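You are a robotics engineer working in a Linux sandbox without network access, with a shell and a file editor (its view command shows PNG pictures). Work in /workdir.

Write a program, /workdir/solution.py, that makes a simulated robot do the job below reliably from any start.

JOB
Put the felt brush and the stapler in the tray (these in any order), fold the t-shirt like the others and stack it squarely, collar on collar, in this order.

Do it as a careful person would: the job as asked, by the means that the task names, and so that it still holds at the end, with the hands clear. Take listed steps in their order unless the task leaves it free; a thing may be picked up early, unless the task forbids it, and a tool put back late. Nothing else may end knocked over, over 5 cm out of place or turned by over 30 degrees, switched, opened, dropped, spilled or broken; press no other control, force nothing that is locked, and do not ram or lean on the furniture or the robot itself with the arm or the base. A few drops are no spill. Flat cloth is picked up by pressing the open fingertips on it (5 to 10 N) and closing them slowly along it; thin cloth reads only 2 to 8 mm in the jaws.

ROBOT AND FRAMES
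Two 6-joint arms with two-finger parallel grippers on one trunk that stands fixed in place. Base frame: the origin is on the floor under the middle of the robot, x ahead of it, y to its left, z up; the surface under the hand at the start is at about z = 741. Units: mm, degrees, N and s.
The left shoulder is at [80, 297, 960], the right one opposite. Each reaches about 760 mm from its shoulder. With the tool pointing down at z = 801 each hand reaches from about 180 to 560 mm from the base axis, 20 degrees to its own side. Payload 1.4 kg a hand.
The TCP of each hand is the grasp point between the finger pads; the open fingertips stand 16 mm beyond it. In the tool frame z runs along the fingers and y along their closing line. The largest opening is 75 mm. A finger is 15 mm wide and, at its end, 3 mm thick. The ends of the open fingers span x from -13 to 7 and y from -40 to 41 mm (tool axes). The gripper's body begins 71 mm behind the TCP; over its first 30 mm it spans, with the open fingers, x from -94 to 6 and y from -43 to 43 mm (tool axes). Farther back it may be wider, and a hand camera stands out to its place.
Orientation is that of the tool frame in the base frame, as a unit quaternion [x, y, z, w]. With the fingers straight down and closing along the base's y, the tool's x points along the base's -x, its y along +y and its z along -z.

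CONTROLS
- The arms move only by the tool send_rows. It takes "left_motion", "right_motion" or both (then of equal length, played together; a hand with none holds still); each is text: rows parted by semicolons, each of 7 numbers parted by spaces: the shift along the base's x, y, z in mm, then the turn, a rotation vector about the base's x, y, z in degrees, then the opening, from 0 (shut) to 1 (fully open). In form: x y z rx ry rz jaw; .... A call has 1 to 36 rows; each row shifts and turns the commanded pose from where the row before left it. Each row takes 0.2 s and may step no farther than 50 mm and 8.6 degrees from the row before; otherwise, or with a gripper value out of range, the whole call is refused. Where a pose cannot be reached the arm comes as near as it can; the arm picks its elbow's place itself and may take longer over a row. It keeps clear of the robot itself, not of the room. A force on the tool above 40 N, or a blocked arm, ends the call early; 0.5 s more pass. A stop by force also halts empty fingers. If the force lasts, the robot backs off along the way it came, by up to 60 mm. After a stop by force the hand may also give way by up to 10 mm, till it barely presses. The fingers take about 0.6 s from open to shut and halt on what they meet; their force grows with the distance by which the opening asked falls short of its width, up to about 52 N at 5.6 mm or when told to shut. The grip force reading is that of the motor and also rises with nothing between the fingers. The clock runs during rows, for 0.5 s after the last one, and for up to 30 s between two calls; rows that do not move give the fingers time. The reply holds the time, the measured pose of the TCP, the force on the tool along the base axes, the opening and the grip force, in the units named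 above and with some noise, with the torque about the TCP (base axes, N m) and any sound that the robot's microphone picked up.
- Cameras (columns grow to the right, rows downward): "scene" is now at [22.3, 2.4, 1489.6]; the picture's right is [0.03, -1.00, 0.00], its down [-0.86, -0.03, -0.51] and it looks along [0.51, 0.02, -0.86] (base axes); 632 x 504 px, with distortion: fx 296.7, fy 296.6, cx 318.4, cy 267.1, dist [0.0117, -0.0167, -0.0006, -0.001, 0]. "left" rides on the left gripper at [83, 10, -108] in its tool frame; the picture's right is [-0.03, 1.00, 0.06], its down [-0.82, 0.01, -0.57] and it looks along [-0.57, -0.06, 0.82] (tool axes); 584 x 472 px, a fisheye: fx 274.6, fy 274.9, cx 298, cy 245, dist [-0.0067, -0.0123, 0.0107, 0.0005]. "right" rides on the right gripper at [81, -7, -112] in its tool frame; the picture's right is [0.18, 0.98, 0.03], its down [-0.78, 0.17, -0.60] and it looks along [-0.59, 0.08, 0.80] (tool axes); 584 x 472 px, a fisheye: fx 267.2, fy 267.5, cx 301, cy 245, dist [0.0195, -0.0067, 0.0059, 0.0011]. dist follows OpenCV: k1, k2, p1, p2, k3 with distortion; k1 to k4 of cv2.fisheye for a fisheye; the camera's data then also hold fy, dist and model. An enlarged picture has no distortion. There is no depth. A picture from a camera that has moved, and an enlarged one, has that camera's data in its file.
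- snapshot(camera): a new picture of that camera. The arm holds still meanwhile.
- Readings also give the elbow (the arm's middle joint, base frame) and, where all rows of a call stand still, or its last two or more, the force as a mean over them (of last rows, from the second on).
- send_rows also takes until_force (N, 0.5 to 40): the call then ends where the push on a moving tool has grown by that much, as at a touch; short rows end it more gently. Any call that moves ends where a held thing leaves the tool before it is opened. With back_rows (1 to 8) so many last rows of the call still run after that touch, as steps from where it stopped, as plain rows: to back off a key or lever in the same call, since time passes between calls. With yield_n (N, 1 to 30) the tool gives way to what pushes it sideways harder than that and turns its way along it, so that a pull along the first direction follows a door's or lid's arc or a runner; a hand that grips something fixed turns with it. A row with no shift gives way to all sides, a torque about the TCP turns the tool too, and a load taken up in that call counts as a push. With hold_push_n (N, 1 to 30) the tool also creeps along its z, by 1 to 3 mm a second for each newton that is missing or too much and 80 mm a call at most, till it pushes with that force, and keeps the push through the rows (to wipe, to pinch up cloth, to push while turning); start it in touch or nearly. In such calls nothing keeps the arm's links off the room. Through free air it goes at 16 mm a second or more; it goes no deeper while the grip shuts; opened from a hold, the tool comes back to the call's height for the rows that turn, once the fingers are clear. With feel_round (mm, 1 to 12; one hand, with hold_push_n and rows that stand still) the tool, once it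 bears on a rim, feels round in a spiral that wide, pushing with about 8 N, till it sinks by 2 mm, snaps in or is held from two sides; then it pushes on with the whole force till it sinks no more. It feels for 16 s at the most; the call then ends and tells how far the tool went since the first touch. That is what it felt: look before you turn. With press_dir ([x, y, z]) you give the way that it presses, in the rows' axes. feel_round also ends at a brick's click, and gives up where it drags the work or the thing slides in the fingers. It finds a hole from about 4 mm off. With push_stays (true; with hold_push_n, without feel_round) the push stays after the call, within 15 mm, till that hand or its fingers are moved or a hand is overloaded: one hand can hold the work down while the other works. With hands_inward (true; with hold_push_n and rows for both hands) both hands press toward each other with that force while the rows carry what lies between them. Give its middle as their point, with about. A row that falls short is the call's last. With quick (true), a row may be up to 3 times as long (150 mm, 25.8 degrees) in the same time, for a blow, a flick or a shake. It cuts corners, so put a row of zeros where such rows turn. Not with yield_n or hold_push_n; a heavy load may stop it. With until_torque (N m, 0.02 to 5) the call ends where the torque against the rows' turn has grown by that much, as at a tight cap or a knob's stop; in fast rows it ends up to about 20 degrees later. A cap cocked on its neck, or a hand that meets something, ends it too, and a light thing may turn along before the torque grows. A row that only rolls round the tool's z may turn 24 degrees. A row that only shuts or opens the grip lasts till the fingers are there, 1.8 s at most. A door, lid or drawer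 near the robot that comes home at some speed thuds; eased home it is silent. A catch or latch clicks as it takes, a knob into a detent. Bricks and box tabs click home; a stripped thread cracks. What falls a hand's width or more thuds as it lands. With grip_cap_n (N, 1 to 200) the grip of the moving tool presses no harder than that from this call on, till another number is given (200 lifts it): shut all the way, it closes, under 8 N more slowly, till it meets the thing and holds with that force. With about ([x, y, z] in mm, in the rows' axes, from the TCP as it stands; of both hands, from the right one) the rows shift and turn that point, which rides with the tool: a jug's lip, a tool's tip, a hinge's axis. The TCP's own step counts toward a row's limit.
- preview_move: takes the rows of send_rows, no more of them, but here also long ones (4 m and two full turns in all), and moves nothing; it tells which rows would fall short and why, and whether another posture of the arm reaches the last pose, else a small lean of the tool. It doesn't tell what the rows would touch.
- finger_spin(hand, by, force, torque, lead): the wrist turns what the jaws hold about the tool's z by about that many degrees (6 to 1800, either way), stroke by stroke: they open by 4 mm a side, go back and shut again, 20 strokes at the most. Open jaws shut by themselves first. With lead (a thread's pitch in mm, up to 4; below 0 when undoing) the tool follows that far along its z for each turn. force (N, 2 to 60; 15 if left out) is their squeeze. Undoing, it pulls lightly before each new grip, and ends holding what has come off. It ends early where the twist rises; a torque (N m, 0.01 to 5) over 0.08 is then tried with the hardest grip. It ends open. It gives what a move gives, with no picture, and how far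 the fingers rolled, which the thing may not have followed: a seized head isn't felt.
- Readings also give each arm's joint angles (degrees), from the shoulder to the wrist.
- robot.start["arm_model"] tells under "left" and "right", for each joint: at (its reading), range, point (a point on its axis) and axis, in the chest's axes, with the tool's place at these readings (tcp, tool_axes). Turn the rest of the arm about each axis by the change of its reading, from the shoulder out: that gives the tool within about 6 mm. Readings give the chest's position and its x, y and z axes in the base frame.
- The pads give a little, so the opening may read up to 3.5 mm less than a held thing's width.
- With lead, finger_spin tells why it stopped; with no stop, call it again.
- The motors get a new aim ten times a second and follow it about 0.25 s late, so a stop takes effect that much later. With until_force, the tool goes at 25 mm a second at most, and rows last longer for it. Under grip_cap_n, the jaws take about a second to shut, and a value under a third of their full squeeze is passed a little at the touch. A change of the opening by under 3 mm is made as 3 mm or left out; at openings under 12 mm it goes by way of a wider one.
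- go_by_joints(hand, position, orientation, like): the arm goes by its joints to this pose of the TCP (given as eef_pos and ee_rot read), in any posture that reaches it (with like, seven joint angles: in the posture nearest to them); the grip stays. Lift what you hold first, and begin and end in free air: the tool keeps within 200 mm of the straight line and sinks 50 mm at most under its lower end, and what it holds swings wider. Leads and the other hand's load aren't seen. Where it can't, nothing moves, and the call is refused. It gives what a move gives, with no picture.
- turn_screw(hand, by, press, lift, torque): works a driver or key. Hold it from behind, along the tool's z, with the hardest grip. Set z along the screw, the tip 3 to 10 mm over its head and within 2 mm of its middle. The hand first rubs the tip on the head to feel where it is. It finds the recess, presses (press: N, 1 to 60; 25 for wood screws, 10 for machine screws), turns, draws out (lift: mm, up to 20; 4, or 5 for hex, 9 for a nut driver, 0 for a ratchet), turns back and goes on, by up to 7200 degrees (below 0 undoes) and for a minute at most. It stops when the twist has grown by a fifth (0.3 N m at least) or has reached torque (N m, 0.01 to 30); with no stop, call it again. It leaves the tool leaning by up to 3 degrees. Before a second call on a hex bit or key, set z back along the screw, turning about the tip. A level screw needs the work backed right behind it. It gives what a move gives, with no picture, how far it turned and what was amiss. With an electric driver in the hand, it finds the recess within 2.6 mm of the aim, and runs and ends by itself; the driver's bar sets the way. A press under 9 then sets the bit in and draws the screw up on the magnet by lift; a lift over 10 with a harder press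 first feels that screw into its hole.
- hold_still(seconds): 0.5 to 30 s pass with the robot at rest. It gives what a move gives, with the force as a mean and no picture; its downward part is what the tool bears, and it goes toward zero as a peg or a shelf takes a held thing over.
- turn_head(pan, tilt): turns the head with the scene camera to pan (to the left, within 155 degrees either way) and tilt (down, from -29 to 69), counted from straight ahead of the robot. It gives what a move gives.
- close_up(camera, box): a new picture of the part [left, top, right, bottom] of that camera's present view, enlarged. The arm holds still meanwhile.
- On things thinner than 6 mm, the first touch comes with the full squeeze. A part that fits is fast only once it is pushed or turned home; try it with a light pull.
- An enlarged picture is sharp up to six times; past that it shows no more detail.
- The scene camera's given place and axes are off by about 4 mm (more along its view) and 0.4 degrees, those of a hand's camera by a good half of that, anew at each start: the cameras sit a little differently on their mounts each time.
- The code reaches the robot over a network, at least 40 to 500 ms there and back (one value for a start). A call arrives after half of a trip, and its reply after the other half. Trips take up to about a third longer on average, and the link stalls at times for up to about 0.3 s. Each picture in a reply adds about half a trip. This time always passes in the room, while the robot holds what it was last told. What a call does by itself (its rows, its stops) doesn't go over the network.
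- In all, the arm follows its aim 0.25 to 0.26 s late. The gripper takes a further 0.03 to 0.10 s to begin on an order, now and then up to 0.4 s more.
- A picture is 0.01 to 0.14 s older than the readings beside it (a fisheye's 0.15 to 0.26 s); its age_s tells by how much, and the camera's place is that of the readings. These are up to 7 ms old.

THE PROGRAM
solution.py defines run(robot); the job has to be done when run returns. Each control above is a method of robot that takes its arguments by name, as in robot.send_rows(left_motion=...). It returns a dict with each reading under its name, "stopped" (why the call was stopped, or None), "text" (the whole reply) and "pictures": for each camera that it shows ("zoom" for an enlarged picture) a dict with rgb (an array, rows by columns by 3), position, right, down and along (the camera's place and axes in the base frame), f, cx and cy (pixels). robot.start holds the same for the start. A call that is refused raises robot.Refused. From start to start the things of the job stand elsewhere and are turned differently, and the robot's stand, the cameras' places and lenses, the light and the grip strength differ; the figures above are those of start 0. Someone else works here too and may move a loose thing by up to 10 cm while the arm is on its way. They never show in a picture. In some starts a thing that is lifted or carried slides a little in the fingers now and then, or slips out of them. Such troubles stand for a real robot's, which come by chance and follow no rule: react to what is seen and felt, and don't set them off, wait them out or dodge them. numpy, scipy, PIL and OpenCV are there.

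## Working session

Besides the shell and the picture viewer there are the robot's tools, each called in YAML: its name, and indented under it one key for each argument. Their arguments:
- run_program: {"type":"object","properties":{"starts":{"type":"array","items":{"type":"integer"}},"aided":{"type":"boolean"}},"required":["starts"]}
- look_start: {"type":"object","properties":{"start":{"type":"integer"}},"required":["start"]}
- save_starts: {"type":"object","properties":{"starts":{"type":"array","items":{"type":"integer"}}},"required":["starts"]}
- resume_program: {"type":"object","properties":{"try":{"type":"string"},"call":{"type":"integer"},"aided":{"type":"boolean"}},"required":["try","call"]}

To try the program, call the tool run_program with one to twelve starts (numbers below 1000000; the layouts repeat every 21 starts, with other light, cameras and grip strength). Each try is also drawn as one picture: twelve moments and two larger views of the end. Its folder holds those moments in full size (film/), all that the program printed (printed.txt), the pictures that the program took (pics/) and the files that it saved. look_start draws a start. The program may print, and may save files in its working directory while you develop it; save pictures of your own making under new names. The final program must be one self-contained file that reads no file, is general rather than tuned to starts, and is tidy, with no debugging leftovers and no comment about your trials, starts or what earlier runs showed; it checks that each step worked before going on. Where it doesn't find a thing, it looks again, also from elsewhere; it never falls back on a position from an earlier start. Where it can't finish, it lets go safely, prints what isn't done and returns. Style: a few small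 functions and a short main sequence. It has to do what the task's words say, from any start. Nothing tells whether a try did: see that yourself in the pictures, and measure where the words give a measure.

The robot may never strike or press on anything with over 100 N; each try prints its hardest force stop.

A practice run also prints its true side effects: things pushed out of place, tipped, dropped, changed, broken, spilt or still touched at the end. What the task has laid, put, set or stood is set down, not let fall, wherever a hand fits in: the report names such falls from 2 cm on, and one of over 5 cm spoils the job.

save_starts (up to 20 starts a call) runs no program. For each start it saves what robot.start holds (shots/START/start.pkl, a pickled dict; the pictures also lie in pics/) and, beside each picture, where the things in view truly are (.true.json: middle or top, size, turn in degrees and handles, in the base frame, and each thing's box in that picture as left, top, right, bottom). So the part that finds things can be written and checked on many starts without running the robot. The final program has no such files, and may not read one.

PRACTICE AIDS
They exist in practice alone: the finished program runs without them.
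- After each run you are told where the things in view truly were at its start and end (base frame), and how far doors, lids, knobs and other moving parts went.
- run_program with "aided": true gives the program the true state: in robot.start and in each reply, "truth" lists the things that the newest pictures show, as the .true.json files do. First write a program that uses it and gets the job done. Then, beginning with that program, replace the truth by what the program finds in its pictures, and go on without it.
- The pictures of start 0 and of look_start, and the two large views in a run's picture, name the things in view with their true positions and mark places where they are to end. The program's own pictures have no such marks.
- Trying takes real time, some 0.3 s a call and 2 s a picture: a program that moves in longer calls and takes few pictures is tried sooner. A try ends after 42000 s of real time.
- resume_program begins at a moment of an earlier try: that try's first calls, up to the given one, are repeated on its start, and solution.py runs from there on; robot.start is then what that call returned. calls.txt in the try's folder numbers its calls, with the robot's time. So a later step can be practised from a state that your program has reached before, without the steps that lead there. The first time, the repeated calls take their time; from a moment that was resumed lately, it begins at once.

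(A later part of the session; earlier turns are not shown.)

```bash
cd /workdir; ls runs | tail -20; cat dev/arms.py; cat dev/exp.py
```

```text
006_start14
006_start16
006_start24
006_start3
006_start31
006_start37
006_start45
006_start52
006_start58
007_start1
007_start10
007_start14
007_start16
007_start24
007_start3
007_start31
007_start37
007_start45
007_start52
007_start73
import numpy as np
import cv2
from scipy.spatial.transform import Rotation as Rot

# ---------------------------------------------------------------- arms
SIDE = {"left": 1, "right": -1}
UP = np.array([0.0, 0.0, 1.0])
TIP = 16.0
FULL = 75.0


def unit(v):
    return np.asarray(v, float) / (np.linalg.norm(v) + 1e-9)


def heading(v):
    return float(np.degrees(np.arctan2(v[1], v[0])))


def wrap(angle, period=360.0):
    return (angle + period / 2) % period - period / 2


def at(xy, z):
    return np.array([xy[0], xy[1], z], float)


def from_base(hand, p):
    return np.array([p[0] - 60.0, p[1] - 300.0 * SIDE[hand]])


def tool(yaw, lean=0.0):
    """Fingers down, closing level and across the heading yaw, their tips leaning that way."""
    return Rot.from_euler("yz", [180.0 - lean, yaw], degrees=True)


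def joint_margin(hand, p, rot):
    """Degrees left to the nearest joint limit at this pose; below zero if it is out of reach."""
    x, y, z = rot.as_matrix().T
    wrist = p - 166.4 * z - 44.0 * x - [60.0, 300.0 * SIDE[hand], 960.0]
    out = unit(at(wrist, 0))
    pitch = np.arctan2(z @ out, -z[2])
    normal = np.cos(pitch) * out + np.sin(pitch) * UP
    r, h = wrist @ out - 20.0 - 74.0 * np.sin(pitch), wrist[2] + 74.0 * np.cos(pitch)
    cos_bend = (r * r + h * h - 264.0 ** 2 - 252.2 ** 2) / (2 * 264.0 * 252.2)
    if abs(cos_bend) > 1:
        return -100.0 * abs(cos_bend)
    bend = np.arccos(cos_bend)
    shoulder = np.arctan2(r, h) - np.arctan2(252.2 * np.sin(bend), 264.0 + 252.2 * cos_bend)
    shoulder, elbow, pitch, swing, roll = np.degrees(
        [shoulder, bend + 0.24, pitch, np.arcsin(z[1] * out[0] - z[0] * out[1]), np.arctan2(y @ normal, -x @ normal)])
    return min(118 - shoulder, 175 - elbow, elbow - 30, 88 - abs(180 - pitch - shoulder - elbow),
               88 - abs(swing), 118 - abs(roll))


def plate_gap(p, rot):
    """Room between the hand, with its camera, and the plate that carries the arms."""
    parts = p + rot.apply([[83, 0, -110], [0, 0, 0], [-44, 0, -90], [-44, 0, -166]])
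    outside = np.maximum(np.abs(parts - [40, 0, 800]) - [110, 405, 95], 0)
    return float(np.min(np.linalg.norm(outside, axis=1) - [34, 22, 62, 55]))


def reaches(hand, p, rot, margin=4.0):
    return joint_margin(hand, p, rot) > margin and plate_gap(p, rot) > 0


def leaned(hand, p, rot):
    """The orientation nearest to rot, leaning out or in, with which the hand gets to p."""
    axis = np.cross(unit(at(from_base(hand, p), 0)), UP)
    for angle in sorted(np.arange(-69, 91, 1.5), key=abs):
        trial = Rot.from_rotvec(axis * angle, degrees=True) * rot
        if reaches(hand, p, trial):
            return trial
    print("UNREACHABLE", hand, p)
    return rot


def grasp_pose(hand, p, ridge, near=None, max_lean=42, max_skew=45):
    """Cost and orientation for level jaws at p that close across the heading ridge."""
    radial = heading(from_base(hand, p))
    near = radial if near is None else near
    options = [(abs(skew) * 1.5 + abs(lean) * 0.5 + abs(wrap(ridge + flip + skew - near)) * 0.2, ridge + flip + skew, lean)
               for flip in (0, 180) for skew in range(-max_skew, max_skew + 1, 5) for lean in range(-39, max_lean + 1, 3)
               if abs(wrap(ridge + flip + skew - radial)) < 135]
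    for cost, yaw, lean in sorted(options):
        rot = tool(yaw, lean)
        if reaches(hand, p - rot.apply([0, 0, TIP]), rot, 7.0):
            return cost, rot
    return np.inf, None


class Arms:
    """Both arms: the latest readings and straight moves through lists of poses."""

    def __init__(self, robot):
        self.robot, self.state = robot, dict(robot.start)
        self.jaw = {h: self.width(h) / FULL if self.width(h) > 20 else 0.0 for h in SIDE}

    def pos(self, hand):
        return np.array(self.state[hand + "_eef_pos"], float)

    def rot(self, hand):
        return Rot.from_quat(self.state[hand + "_ee_rot"])

    def width(self, hand):
        return self.state[hand + "_width"]

    def send(self, rows, **options):
        for first in range(0, len(next(iter(rows.values()))), 36):
            motion = {h + "_motion": ";".join(" ".join("%.3f" % v for v in row) for row in r[first:first + 36])
                      for h, r in rows.items()}
            reply = self.robot.send_rows(**motion, **options)
            self.state.update(reply)
            log(self, rows, reply, options)  # DEV
            if reply["stopped"]:
                break
        self.jaw.update({h: r[-1][6] for h, r in rows.items()})
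        return reply["stopped"]

    def move(self, paths, step=30.0, jaw=None, **options):
        """paths gives each hand equally many (position, orientation) pairs; the hands pass them together."""
        now = {h: (self.pos(h), self.rot(h)) for h in paths}
        sent = {h: self.rot(h) for h in paths}
        rows = {h: [] for h in paths}
        for goals in zip(*paths.values()):
            legs = {h: (p - now[h][0], (leaned(h, p, r) * now[h][1].inv()).as_rotvec()) for h, (p, r) in zip(paths, goals)}
            count = int(max(max(np.linalg.norm(d) / step, np.linalg.norm(t) / 0.11) for d, t in legs.values())) + 1
            for h, (shift, turn) in legs.items():
                for k in range(1, count + 1):
                    want = leaned(h, now[h][0] + shift * k / count, Rot.from_rotvec(turn * k / count) * now[h][1])
                    change = (want * sent[h].inv()).as_rotvec(degrees=True)
                    change *= min(1.0, 8.5 / (np.linalg.norm(change) + 1e-9))
                    sent[h] = Rot.from_rotvec(change, degrees=True) * sent[h]
                    rows[h].append([*(shift / count), *change, self.jaw[h] if jaw is None else jaw])
                now[h] = (now[h][0] + shift, sent[h])
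        self.goal = now  # DEV
        return self.send(rows, **options)

    def jaws(self, hands, openings, **options):
        return self.send({h: [[0] * 6 + [o] for o in openings] for h in hands}, **options)

PARK = {'left': at((170, 560), 960), 'right': at((170, -560), 960)}
class X:
    fast = True
    def __init__(s, robot):
        s.robot = robot; s.A = Arms(robot)
        robot.turn_head(pan=0, tilt=62)
        s.T = {}; s.snap()
        s.z = s.T['tray']['foot_top_z'][0]
    def snap(s, tag='', zoom=False):
        r = s.robot.snapshot(camera='scene')
        for t in r.get('truth', []):
            if 'top' in t or (t['name'] == 'folded t-shirt' and t['name'] in s.T and t['centre'][2] < s.T[t['name']]['centre'][2] - 5): continue
            s.T[t['name']] = t
        t = s.T.get('t-shirt'); s.cam = r['pictures']['scene']
        if t: print('##', tag, str({k: v for k, v in t.items() if k not in ('name', 'box')}).replace('.0', ''))
        if zoom:
            c = r['pictures']['scene']; P = np.array(t['corners'] + t['own_corners'] + [t['neck']]) - c['position']
            uv = np.stack([P @ c['right'], P @ c['down']], 1) / (P @ c['along'])[:, None] * c['f'] + [c['cx'], c['cy']]
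            s.robot.close_up(camera='scene', box=[int(v) for v in [*np.maximum(uv.min(0) - 25, 0), *np.minimum(uv.max(0) + 25, [631, 503])]])
    def shirt(s, dz=5):
        c = np.array(s.T['t-shirt']['centre'][:2]); m = cloth_mask(top_view(s.cam, s.z + dz))
        if hasattr(s, 'pile'): m &= ~s.pile
        return min(blobs(m, 15000), key=lambda b: np.linalg.norm(GRID[b].mean(0) - c))
    def frame(s):
        t = s.T['t-shirt']; o = np.mean(t['own_corners'][:2], 0)[:2]; e = unit(np.array(t['neck'][:2]) - o); n = np.array([-e[1], e[0]])
        return (lambda u, v: o + u * e + v * n), heading(e)
    def park(s, hands=SIDE):
        A = s.A
        A.move({h: [(at(A.pos(h), max(A.pos(h)[2], s.z + 150)), A.rot(h)), (at((300, 400 * SIDE[h]), 950), tool(20 * SIDE[h])), (PARK[h], tool(60 * SIDE[h]))] for h in hands}, step=45, jaw=0.6)
    def pinch(s, spots, opening=0.6, force=7, top=6, hover=70):
        """spots: hand -> (xy, rot)"""
        A = s.A
        tcp = lambda xy, r, h: at(xy, s.z + h) - TIP * r.apply([0, 0, 1])
        via = lambda h: (at((320, 350 * SIDE[h]), 930), tool(0)) if A.pos(h)[0] < 200 else (A.pos(h), A.rot(h))
        A.move({h: [via(h), (tcp(xy, r, hover + 20), r), (tcp(xy, r, top + 14), r)] for h, (xy, r) in spots.items()}, step=40, jaw=opening)
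        A.move({h: [(tcp(xy, r, -4), r)] for h, (xy, r) in spots.items()}, step=14)
        for _ in range(4):
            A.jaws(spots, [opening] * 3, hold_push_n=force, press_dir=[0, 0, -1])
            if all(A.state[h + '_force'][2] > force * .6 for h in spots): break
        if s.fast:
            if A.send({h: [[0, 0, -.3, 0, 0, 0, o] for o in [*np.linspace(opening, 0, 9)[1:], 0]] for h in spots}):
                A.jaws(spots, [0])
        else:
            A.jaws(spots, [0], hold_push_n=force, press_dir=[0, 0, -1])
        A.send({h: [[0, 0, 16, 0, 0, 0, 0]] * 2 for h in spots})
    def carry(s, tips, rots, step=25):
        s.A.move({h: [(np.array(p) + [0, 0, s.z] - TIP * r.apply([0, 0, 1]), r) for p, r in zip(tips[h], rots[h])] for h in tips}, step=step)
    def release(s, hands, opening=.45):
        A = s.A
        A.jaws(hands, [opening])
        A.move({h: [(A.pos(h) - 30 * A.rot(h).apply([0, 0, 1]) + [0, 0, 40], A.rot(h))] for h in hands}, step=25)
    def gp(s, h, xy, ridge, near=None, z=3):
        c, r = grasp_pose(h, at(xy, s.z + z), ridge, near); print('pose', h, np.round(xy), round(ridge), 'cost', c)
        return r if r is not None else tool(heading(from_base(h, xy)), 42)
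    def fold(s, moves, ridge, near=None, rise=.5, end=12, opening=.6, top=6):
        r0 = {h: s.gp(h, a, ridge, near and near[h]) for h, (a, b) in moves.items()}
        r1 = {h: s.gp(h, b, ridge, heading(r0[h].apply([-1, 0, 0]))) for h, (a, b) in moves.items()}
        s.pinch({h: (a, r0[h]) for h, (a, b) in moves.items()}, opening=opening, top=top)
        for h in moves: s.robot.snapshot(camera=h)
        T = np.linspace(0, np.pi, 9)[2:]
        s.carry({h: [at(a + (b - a) * (1 - np.cos(t)) / 2, end + rise * .8 * np.linalg.norm(b - a) * np.sin(t)) for t in T] for h, (a, b) in moves.items()},
                {h: [mix(r0[h], r1[h], (1 - np.cos(t)) / 2) for t in T] for h in moves})
        s.snap('held')
        s.release(moves)
def mix(a, b, t):
    return Rot.from_rotvec((b * a.inv()).as_rotvec() * t) * a
```

```bash
cd /workdir; cat dev/e3.py; cat dev/see.py; cat dev/dbg.py; cat tmp/mont.py
```

```text
def dirn(a): return np.array([np.cos(np.radians(a)), np.sin(np.radians(a))])

def flip(s, inset, ridge, near, corners_in, slack, opening):
    P, a = s.frame()
    p = {h: P(inset, (182 - max(inset, 16)) * SIDE[h]) for h in SIDE}
    s.pinch({h: (p[h], s.gp(h, p[h], a - ridge * SIDE[h], near=-ridge * SIDE[h])) for h in SIDE}, opening=opening)
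    for h in SIDE: s.robot.snapshot(camera=h)
    c = P(150, 0)[1]; w = 182 - max(inset, 16) - slack; L = 492 - inset
    e = unit([330, -c * .8]); n = np.array([-e[1], e[0]]); o = np.array([340, c]) - e * (340 - near)
    def go(path, step=35):
        s.carry({h: [at(o + d * e + w * SIDE[h] * n, z) for d, z in path] for h in SIDE}, {h: [tool(-min(ridge, 40) * SIDE[h])] * len(path) for h in SIDE}, step=step)
    go([(120, 150), (160, 330), (110, L + 10), (0, L + 10)], 45); s.snap('up')
    go([(65, L - 25), (L - 20, 70), (L + 15, 25)]); s.snap('down')
    if corners_in:
        for h in SIDE:
            s.carry({h: [at(o + (L + 10) * e + v * SIDE[h] * n, z) for v, z in [(140, 60), (100, 70), (62, 50), (46, 25)]]}, {h: [tool(-25 * SIDE[h])] * 4})
            s.release([h]); s.park([h])
    else:
        s.release(SIDE); s.park()
    s.snap('flipped', True)
    return e, n

def sleeves(s, e, n, du):
    neck = np.array(s.T['t-shirt']['neck'][:2]); a = heading(e)
    pts = GRID[s.shirt()] - neck; d, v = pts @ e, pts @ n
    for h in SIDE:
        g = SIDE[h]; vp = (g * v[abs(d - 140) < 8]).max() - 24
        s.fold({h: (neck + 140 * e + g * vp * n, neck + (140 + du) * e + g * (226 - vp) * n)}, a - 25 * g, opening=.5)
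        s.park([h])
    s.snap('sides', True)

def end_corners(s, e, n, inset, dz):
    o = outline(s.shirt(dz))
    return {h: o[np.argmax(o @ (e + SIDE[h] * n))] - inset * (e + SIDE[h] * n) for h in SIDE}

def half(s, e, n):
    neck = np.array(s.T['t-shirt']['neck'][:2]); a = heading(e)
    p = end_corners(s, e, n, 18, 8)
    r0 = {h: s.gp(h, p[h], a - 45 * SIDE[h], near=-45 * SIDE[h]) for h in SIDE}
    s.pinch({h: (p[h], r0[h]) for h in SIDE}, top=14, opening=.55)
    w = min(np.linalg.norm(p['left'] - p['right']) / 2 - 3, 92)
    q = {h: neck + 36 * e + SIDE[h] * w * n for h in SIDE}
    T = np.linspace(0, np.pi, 11)[2:]; f = (1 - np.cos(T)) / 2
    s.carry({h: [at(p[h] + (q[h] - p[h]) * k, 28 * k + 165 * np.sin(t)) for t, k in zip(T, f)] for h in SIDE},
            {h: [mix(r0[h], tool(a - 70 * SIDE[h], 24), k) for k in f] for h in SIDE}, step=30)
    s.release(SIDE); s.park(); s.snap('half', True)

def pile_frame(s):
    t = s.T['folded t-shirt']; b = t['yaw'] + 90
    return np.array(t['centre'][:2]), dirn(b), dirn(b + 90), b

def carry2(s, e, n, offset):
    a = heading(e); p = end_corners(s, e, n, 18, 14)
    r0 = {'left': tool(a - 20, 5), 'right': tool(a + 60, 32)}
    s.pinch({h: (p[h], r0[h]) for h in SIDE}, top=25, opening=.6, force=8)
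    for h in SIDE: s.robot.snapshot(camera=h)
    w = np.linalg.norm(p['left'] - p['right']) / 2 - 5
    c, pe, pn, b = pile_frame(s)
    c = c - offset * unit(from_base('right', c))
    mid = (p['left'] + p['right']) / 2
    s.carry({h: [at(mid - d * e + SIDE[h] * w * n, z) for d, z in [(30, 120), (60, 300)]] for h in SIDE}, {h: [r0[h]] * 2 for h in SIDE}, step=35)
    def place(d, z):
        m = c + d * pe; q = from_base('right', m - w * pn)
        m = m - max(0, np.linalg.norm(q) - (765 if z > 100 else 745)) * unit(q)
        return {h: at(m + SIDE[h] * w * pn, 42 + z) for h in SIDE}
    r1 = {'left': tool(b + 0), 'right': tool(62, 35)}
    s.carry({h: [place(125, 262)[h]] for h in SIDE}, {h: [r1[h]] for h in SIDE}, step=35); s.snap('over')
    path = [place(d, z) for d, z in [(95, 215), (20, 140), (-70, 55), (-104, 18)]]
    r2 = {'left': tool(b + 20), 'right': tool(heading(from_base('right', path[-1]['right'])) + 12, 35)}
    s.carry({h: [q[h] for q in path] for h in SIDE}, {h: [mix(r1[h], r2[h], k) for k in (.1, .5, .9, 1)] for h in SIDE})
    s.release(SIDE); s.park(['right']); s.park(['left']); s.snap('stacked', True)

def drag(s, kind, offset):
    c, pe, pn, b = pile_frame(s); d = offset * unit(from_base('right', c)); h = 'left'
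    z0 = s.z; s.z += 42
    for spot in {'mid': [(0, 85)], 'corner': [(85, 82)], 'two': [(85, 82), (-95, 82)], 'press': [(20, 70)]}[kind]:
        p = c - d + spot[0] * pe + spot[1] * pn
        if kind == 'press':
            r = s.gp(h, p, b + 90); A = s.A
            A.move({h: [(at(p, s.z + 90), r), (at(p, s.z + 30), r)]}, jaw=1)
            A.jaws([h], [1] * 5, hold_push_n=3, press_dir=[0, 0, -1])
            A.send({h: [[*(d / 8), 0, 0, 0, 0, 1]] * 8}); s.release([h], 1)
        else:
            r = s.gp(h, p, b)
            s.pinch({h: (p, r)}, top=25, opening=.5, force=6)
            s.carry({h: [at(p + d / 3, 22), at(p + d, 15)]}, {h: [r, r]}, step=15); s.release([h])
        s.park([h]); s.snap('drag', True)
    s.z = z0

V = {16: (18, 45, 185, 1, 10, .55, 0, 0, ''), 24: (18, 45, 165, 1, 18, .55, 0, 70, 'mid'), 45: (18, 45, 185, 0, 10, .55, 25, 70, 'press'),
     37: (12, 90, 185, 1, 4, .5, 10, 0, ''),
     10: (14, 45, 185, 1, 10, .45, 0, 70, 'corner'), 31: (24, 90, 185, 1, 10, .55, 10, 0, ''), 52: (18, 20, 170, 1, 18, .55, 0, 70, 'two'),
     73: (20, 70, 170, 0, 8, .55, 15, 0, ''),
     3: (18, 45, 175, 1, 10, .55, 0, 0, ''), 14: (18, 60, 185, 1, 10, .55, 0, 0, ''), 1: (18, 45, 185, 1, 10, .55, 0, 0, '')}
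def run(robot):
    s = X(robot); s.park(); s.snap('start')
    s.pile = grown(cloth_mask(top_view(s.cam, s.z + 5)) & ~s.shirt(), 5)
    v = V[START]
    e, n = flip(s, *v[:6])
    if not REAL: s.T['t-shirt']['neck'] = [215, 30, 0]
    sleeves(s, e, n, v[6]); half(s, e, n); carry2(s, e, n, v[7])
    if v[8]: drag(s, v[8], v[7])

# ---------------------------------------------------------------- pictures
from scipy import ndimage, optimize

CELL = 2.0
GRID = np.stack(np.meshgrid(np.arange(930, 90, -CELL), np.arange(830, -680, -CELL), indexing="ij"), -1)


def project(cam, points):
    d = np.asarray(points, float) - cam["position"]
    x, y, z = d @ cam["right"], d @ cam["down"], d @ cam["along"]
    k = cam.get("dist")
    if cam.get("model") == "fisheye":
        r = np.hypot(x, y) + 1e-9
        t = np.arctan2(r, z)
        scale = t * np.polyval([*k[::-1], 1], t * t) / r
        x, y = x * scale, y * scale
    else:
        x, y = x / z, y / z
        if k is not None:
            r = x * x + y * y
            scale = 1 + k[0] * r + k[1] * r * r + k[4] * r ** 3
            x, y = (x * scale + 2 * k[2] * x * y + k[3] * (r + 2 * x * x),
                    y * scale + 2 * k[3] * x * y + k[2] * (r + 2 * y * y))
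    return np.stack([cam["cx"] + cam["f"] * x, cam["cy"] + cam.get("fy", cam["f"]) * y], -1)


def top_view(cam, z):
    """The picture as seen from straight above on GRID, true for what lies at height z."""
    uv = project(cam, np.dstack([GRID, np.full(GRID.shape[:2], z)])).astype(np.float32)
    view = cv2.remap(cv2.GaussianBlur(np.float32(cam["rgb"]), (0, 0), 0.6), uv[..., 0], uv[..., 1], cv2.INTER_LINEAR)
    return view + 2.0


def cells(points):
    return np.round((GRID[0, 0] - np.asarray(points)[..., :2]) / CELL).astype(np.int32)


def drawn(polygon):
    return cv2.fillPoly(np.zeros(GRID.shape[:2], np.uint8), [cells(polygon)[:, ::-1].copy()], 1) > 0


def grown(mask, mm):
    if mm < 0:
        return ~grown(~mask, -mm)
    return cv2.distanceTransform(np.uint8(~mask), cv2.DIST_L2, 5) * CELL <= mm


def blobs(mask, least_area):
    """The connected parts of a mask, largest first."""
    count, labels, stats, _ = cv2.connectedComponentsWithStats(np.uint8(mask))
    order = sorted(range(1, count), key=lambda i: -stats[i, 4])
    return [labels == i for i in order if stats[i, 4] * CELL ** 2 >= least_area]


def outline(mask):
    contour = max(cv2.findContours(np.uint8(mask), cv2.RETR_EXTERNAL, cv2.CHAIN_APPROX_NONE)[0], key=len)
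    return GRID[contour[:, 0, 1], contour[:, 0, 0]]


def cloth_mask(view):
    """Where the blue-green cloth is, with its print filled in."""
    soft = cv2.GaussianBlur(view, (0, 0), 1.0)
    teal = np.log((0.7 * soft[..., 1] + 0.3 * soft[..., 2]) / soft[..., 0])
    light = view.sum(-1)
    seen = (light > 20) & (np.abs(GRID - [480, 150]) < [290, 480]).all(-1)
    cloth, table = np.percentile(teal[seen], 96), np.median(teal[seen & (light > np.percentile(light[seen], 80))])
    core = teal > 0.6 * cloth + 0.4 * table
    core = grown(grown(core, -4), 4)
    dark = light < 0.55 * np.median(light[core]) + 0.45 * np.percentile(light[seen], 85)
    mask = core | (grown(core, 5) & dark & (teal > 0.3 * cloth + 0.7 * table))
    return ndimage.binary_fill_holes(grown(grown(mask, 3), -3))

import time, re
import os, builtins
T0 = time.time()
REAL = '_start' in os.getcwd()
START = int(re.search(r'_start(\d+)', os.getcwd()).group(1)) if REAL else None
if REAL:
    LOG = open('log.txt', 'w')
    def print(*a, **k): builtins.print(*a, file=LOG, flush=True)
def log(A, rows, r, opt):
    s = 't%.1f r%.0f n%d %s' % (r['t'], time.time() - T0, len(next(iter(rows.values()))), ','.join(k[:5] for k in opt))
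    for h in rows:
        z = A.rot(h).apply([0, 0, 1])
        s += ' | %s %s tilt%.0f F%s w%.1f g%.0f' % (h[0], np.round(A.pos(h)).astype(int), np.degrees(np.arccos(-z[2])), np.round(r[h + '_force']).astype(int), A.width(h), r[h + '_grip_force'])
        g = getattr(A, 'goal', None)
        if g and h in g and np.linalg.norm(g[h][0] - A.pos(h)) > 6: s += ' ERR%s' % np.round(A.pos(h) - g[h][0]).astype(int)
    A.goal = None
    extra = [l for l in r['text'].split('\n') if not re.match(r'(t:|left_|right_|chest|head pan|\w+ joints allow)', l)]
    print(s, re.sub(r'stops so far: \d+|out of reach, approached as far as the arm can', '', ' '.join(extra))[:200], flush=True)
import sys
from PIL import Image, ImageDraw
def mont(out,files,cols,w=632):
    ims=[Image.open(f).convert('RGB') for f in files]
    h=max(int(i.height*w/i.width) for i in ims)
    W=Image.new('RGB',(w*cols,h*((len(ims)+cols-1)//cols)))
    for k,i in enumerate(ims):
        i=i.resize((w,int(i.height*w/i.width)),Image.LANCZOS)
        ImageDraw.Draw(i).text((3,3),files[k][-44:],fill=(255,255,0))
        W.paste(i,(w*(k%cols),h*(k//cols)))
    W.save(out)
if __name__=='__main__':
    mont(sys.argv[1],sys.argv[4:],int(sys.argv[2]),int(sys.argv[3]))
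```

```bash
cd /workdir; for s in 16 37 24 45 10 31 52 73 3 14 1; do echo $s $(ls runs/007_start$s/pics | grep zoom.png | tr '\n' ' '); done; 
f=""; for s in 16 37 24 45 10 31 52 73 3 14 1; do f="$f $(ls runs/007_start$s/pics/*zoom.png | sed -n 1p)"; done; python3 tmp/mont.py tmp/a.png 4 440 $f
f=""; for s in 16 37 24 45 10 31 52 73 3 14 1; do f="$f $(ls runs/007_start$s/pics/*zoom.png | sed -n 2p)"; done; python3 tmp/mont.py tmp/b.png 4 400 $f
f=""; for s in 16 37 24 45 10 31 52 73 3 14 1; do f="$f $(ls runs/007_start$s/pics/*zoom.png | sed -n 3p)"; done; python3 tmp/mont.py tmp/c.png 4 400 $f
f=""; for s in 16 37 24 45 10 31 52 73 3 14 1; do f="$f $(ls runs/007_start$s/pics/*zoom.png | sed -n 4p)"; done; python3 tmp/mont.py tmp/d.png 4 400 $f
```

```text
16 030_zoom.png 062_zoom.png 076_zoom.png 097_zoom.png
37 031_zoom.png 063_zoom.png 077_zoom.png 097_zoom.png
24 032_zoom.png 062_zoom.png 078_zoom.png 098_zoom.png 110_zoom.png
45 025_zoom.png 056_zoom.png 074_zoom.png 098_zoom.png 107_zoom.png
10 030_zoom.png 060_zoom.png 074_zoom.png 096_zoom.png 109_zoom.png
31 030_zoom.png 060_zoom.png 076_zoom.png 099_zoom.png
52 030_zoom.png 060_zoom.png 079_zoom.png 099_zoom.png 114_zoom.png 126_zoom.png
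73 025_zoom.png 057_zoom.png 075_zoom.png 095_zoom.png
3 030_zoom.png 060_zoom.png 078_zoom.png 101_zoom.png
14 032_zoom.png 063_zoom.png 078_zoom.png 098_zoom.png
1 030_zoom.png 061_zoom.png 079_zoom.png 099_zoom.png
```

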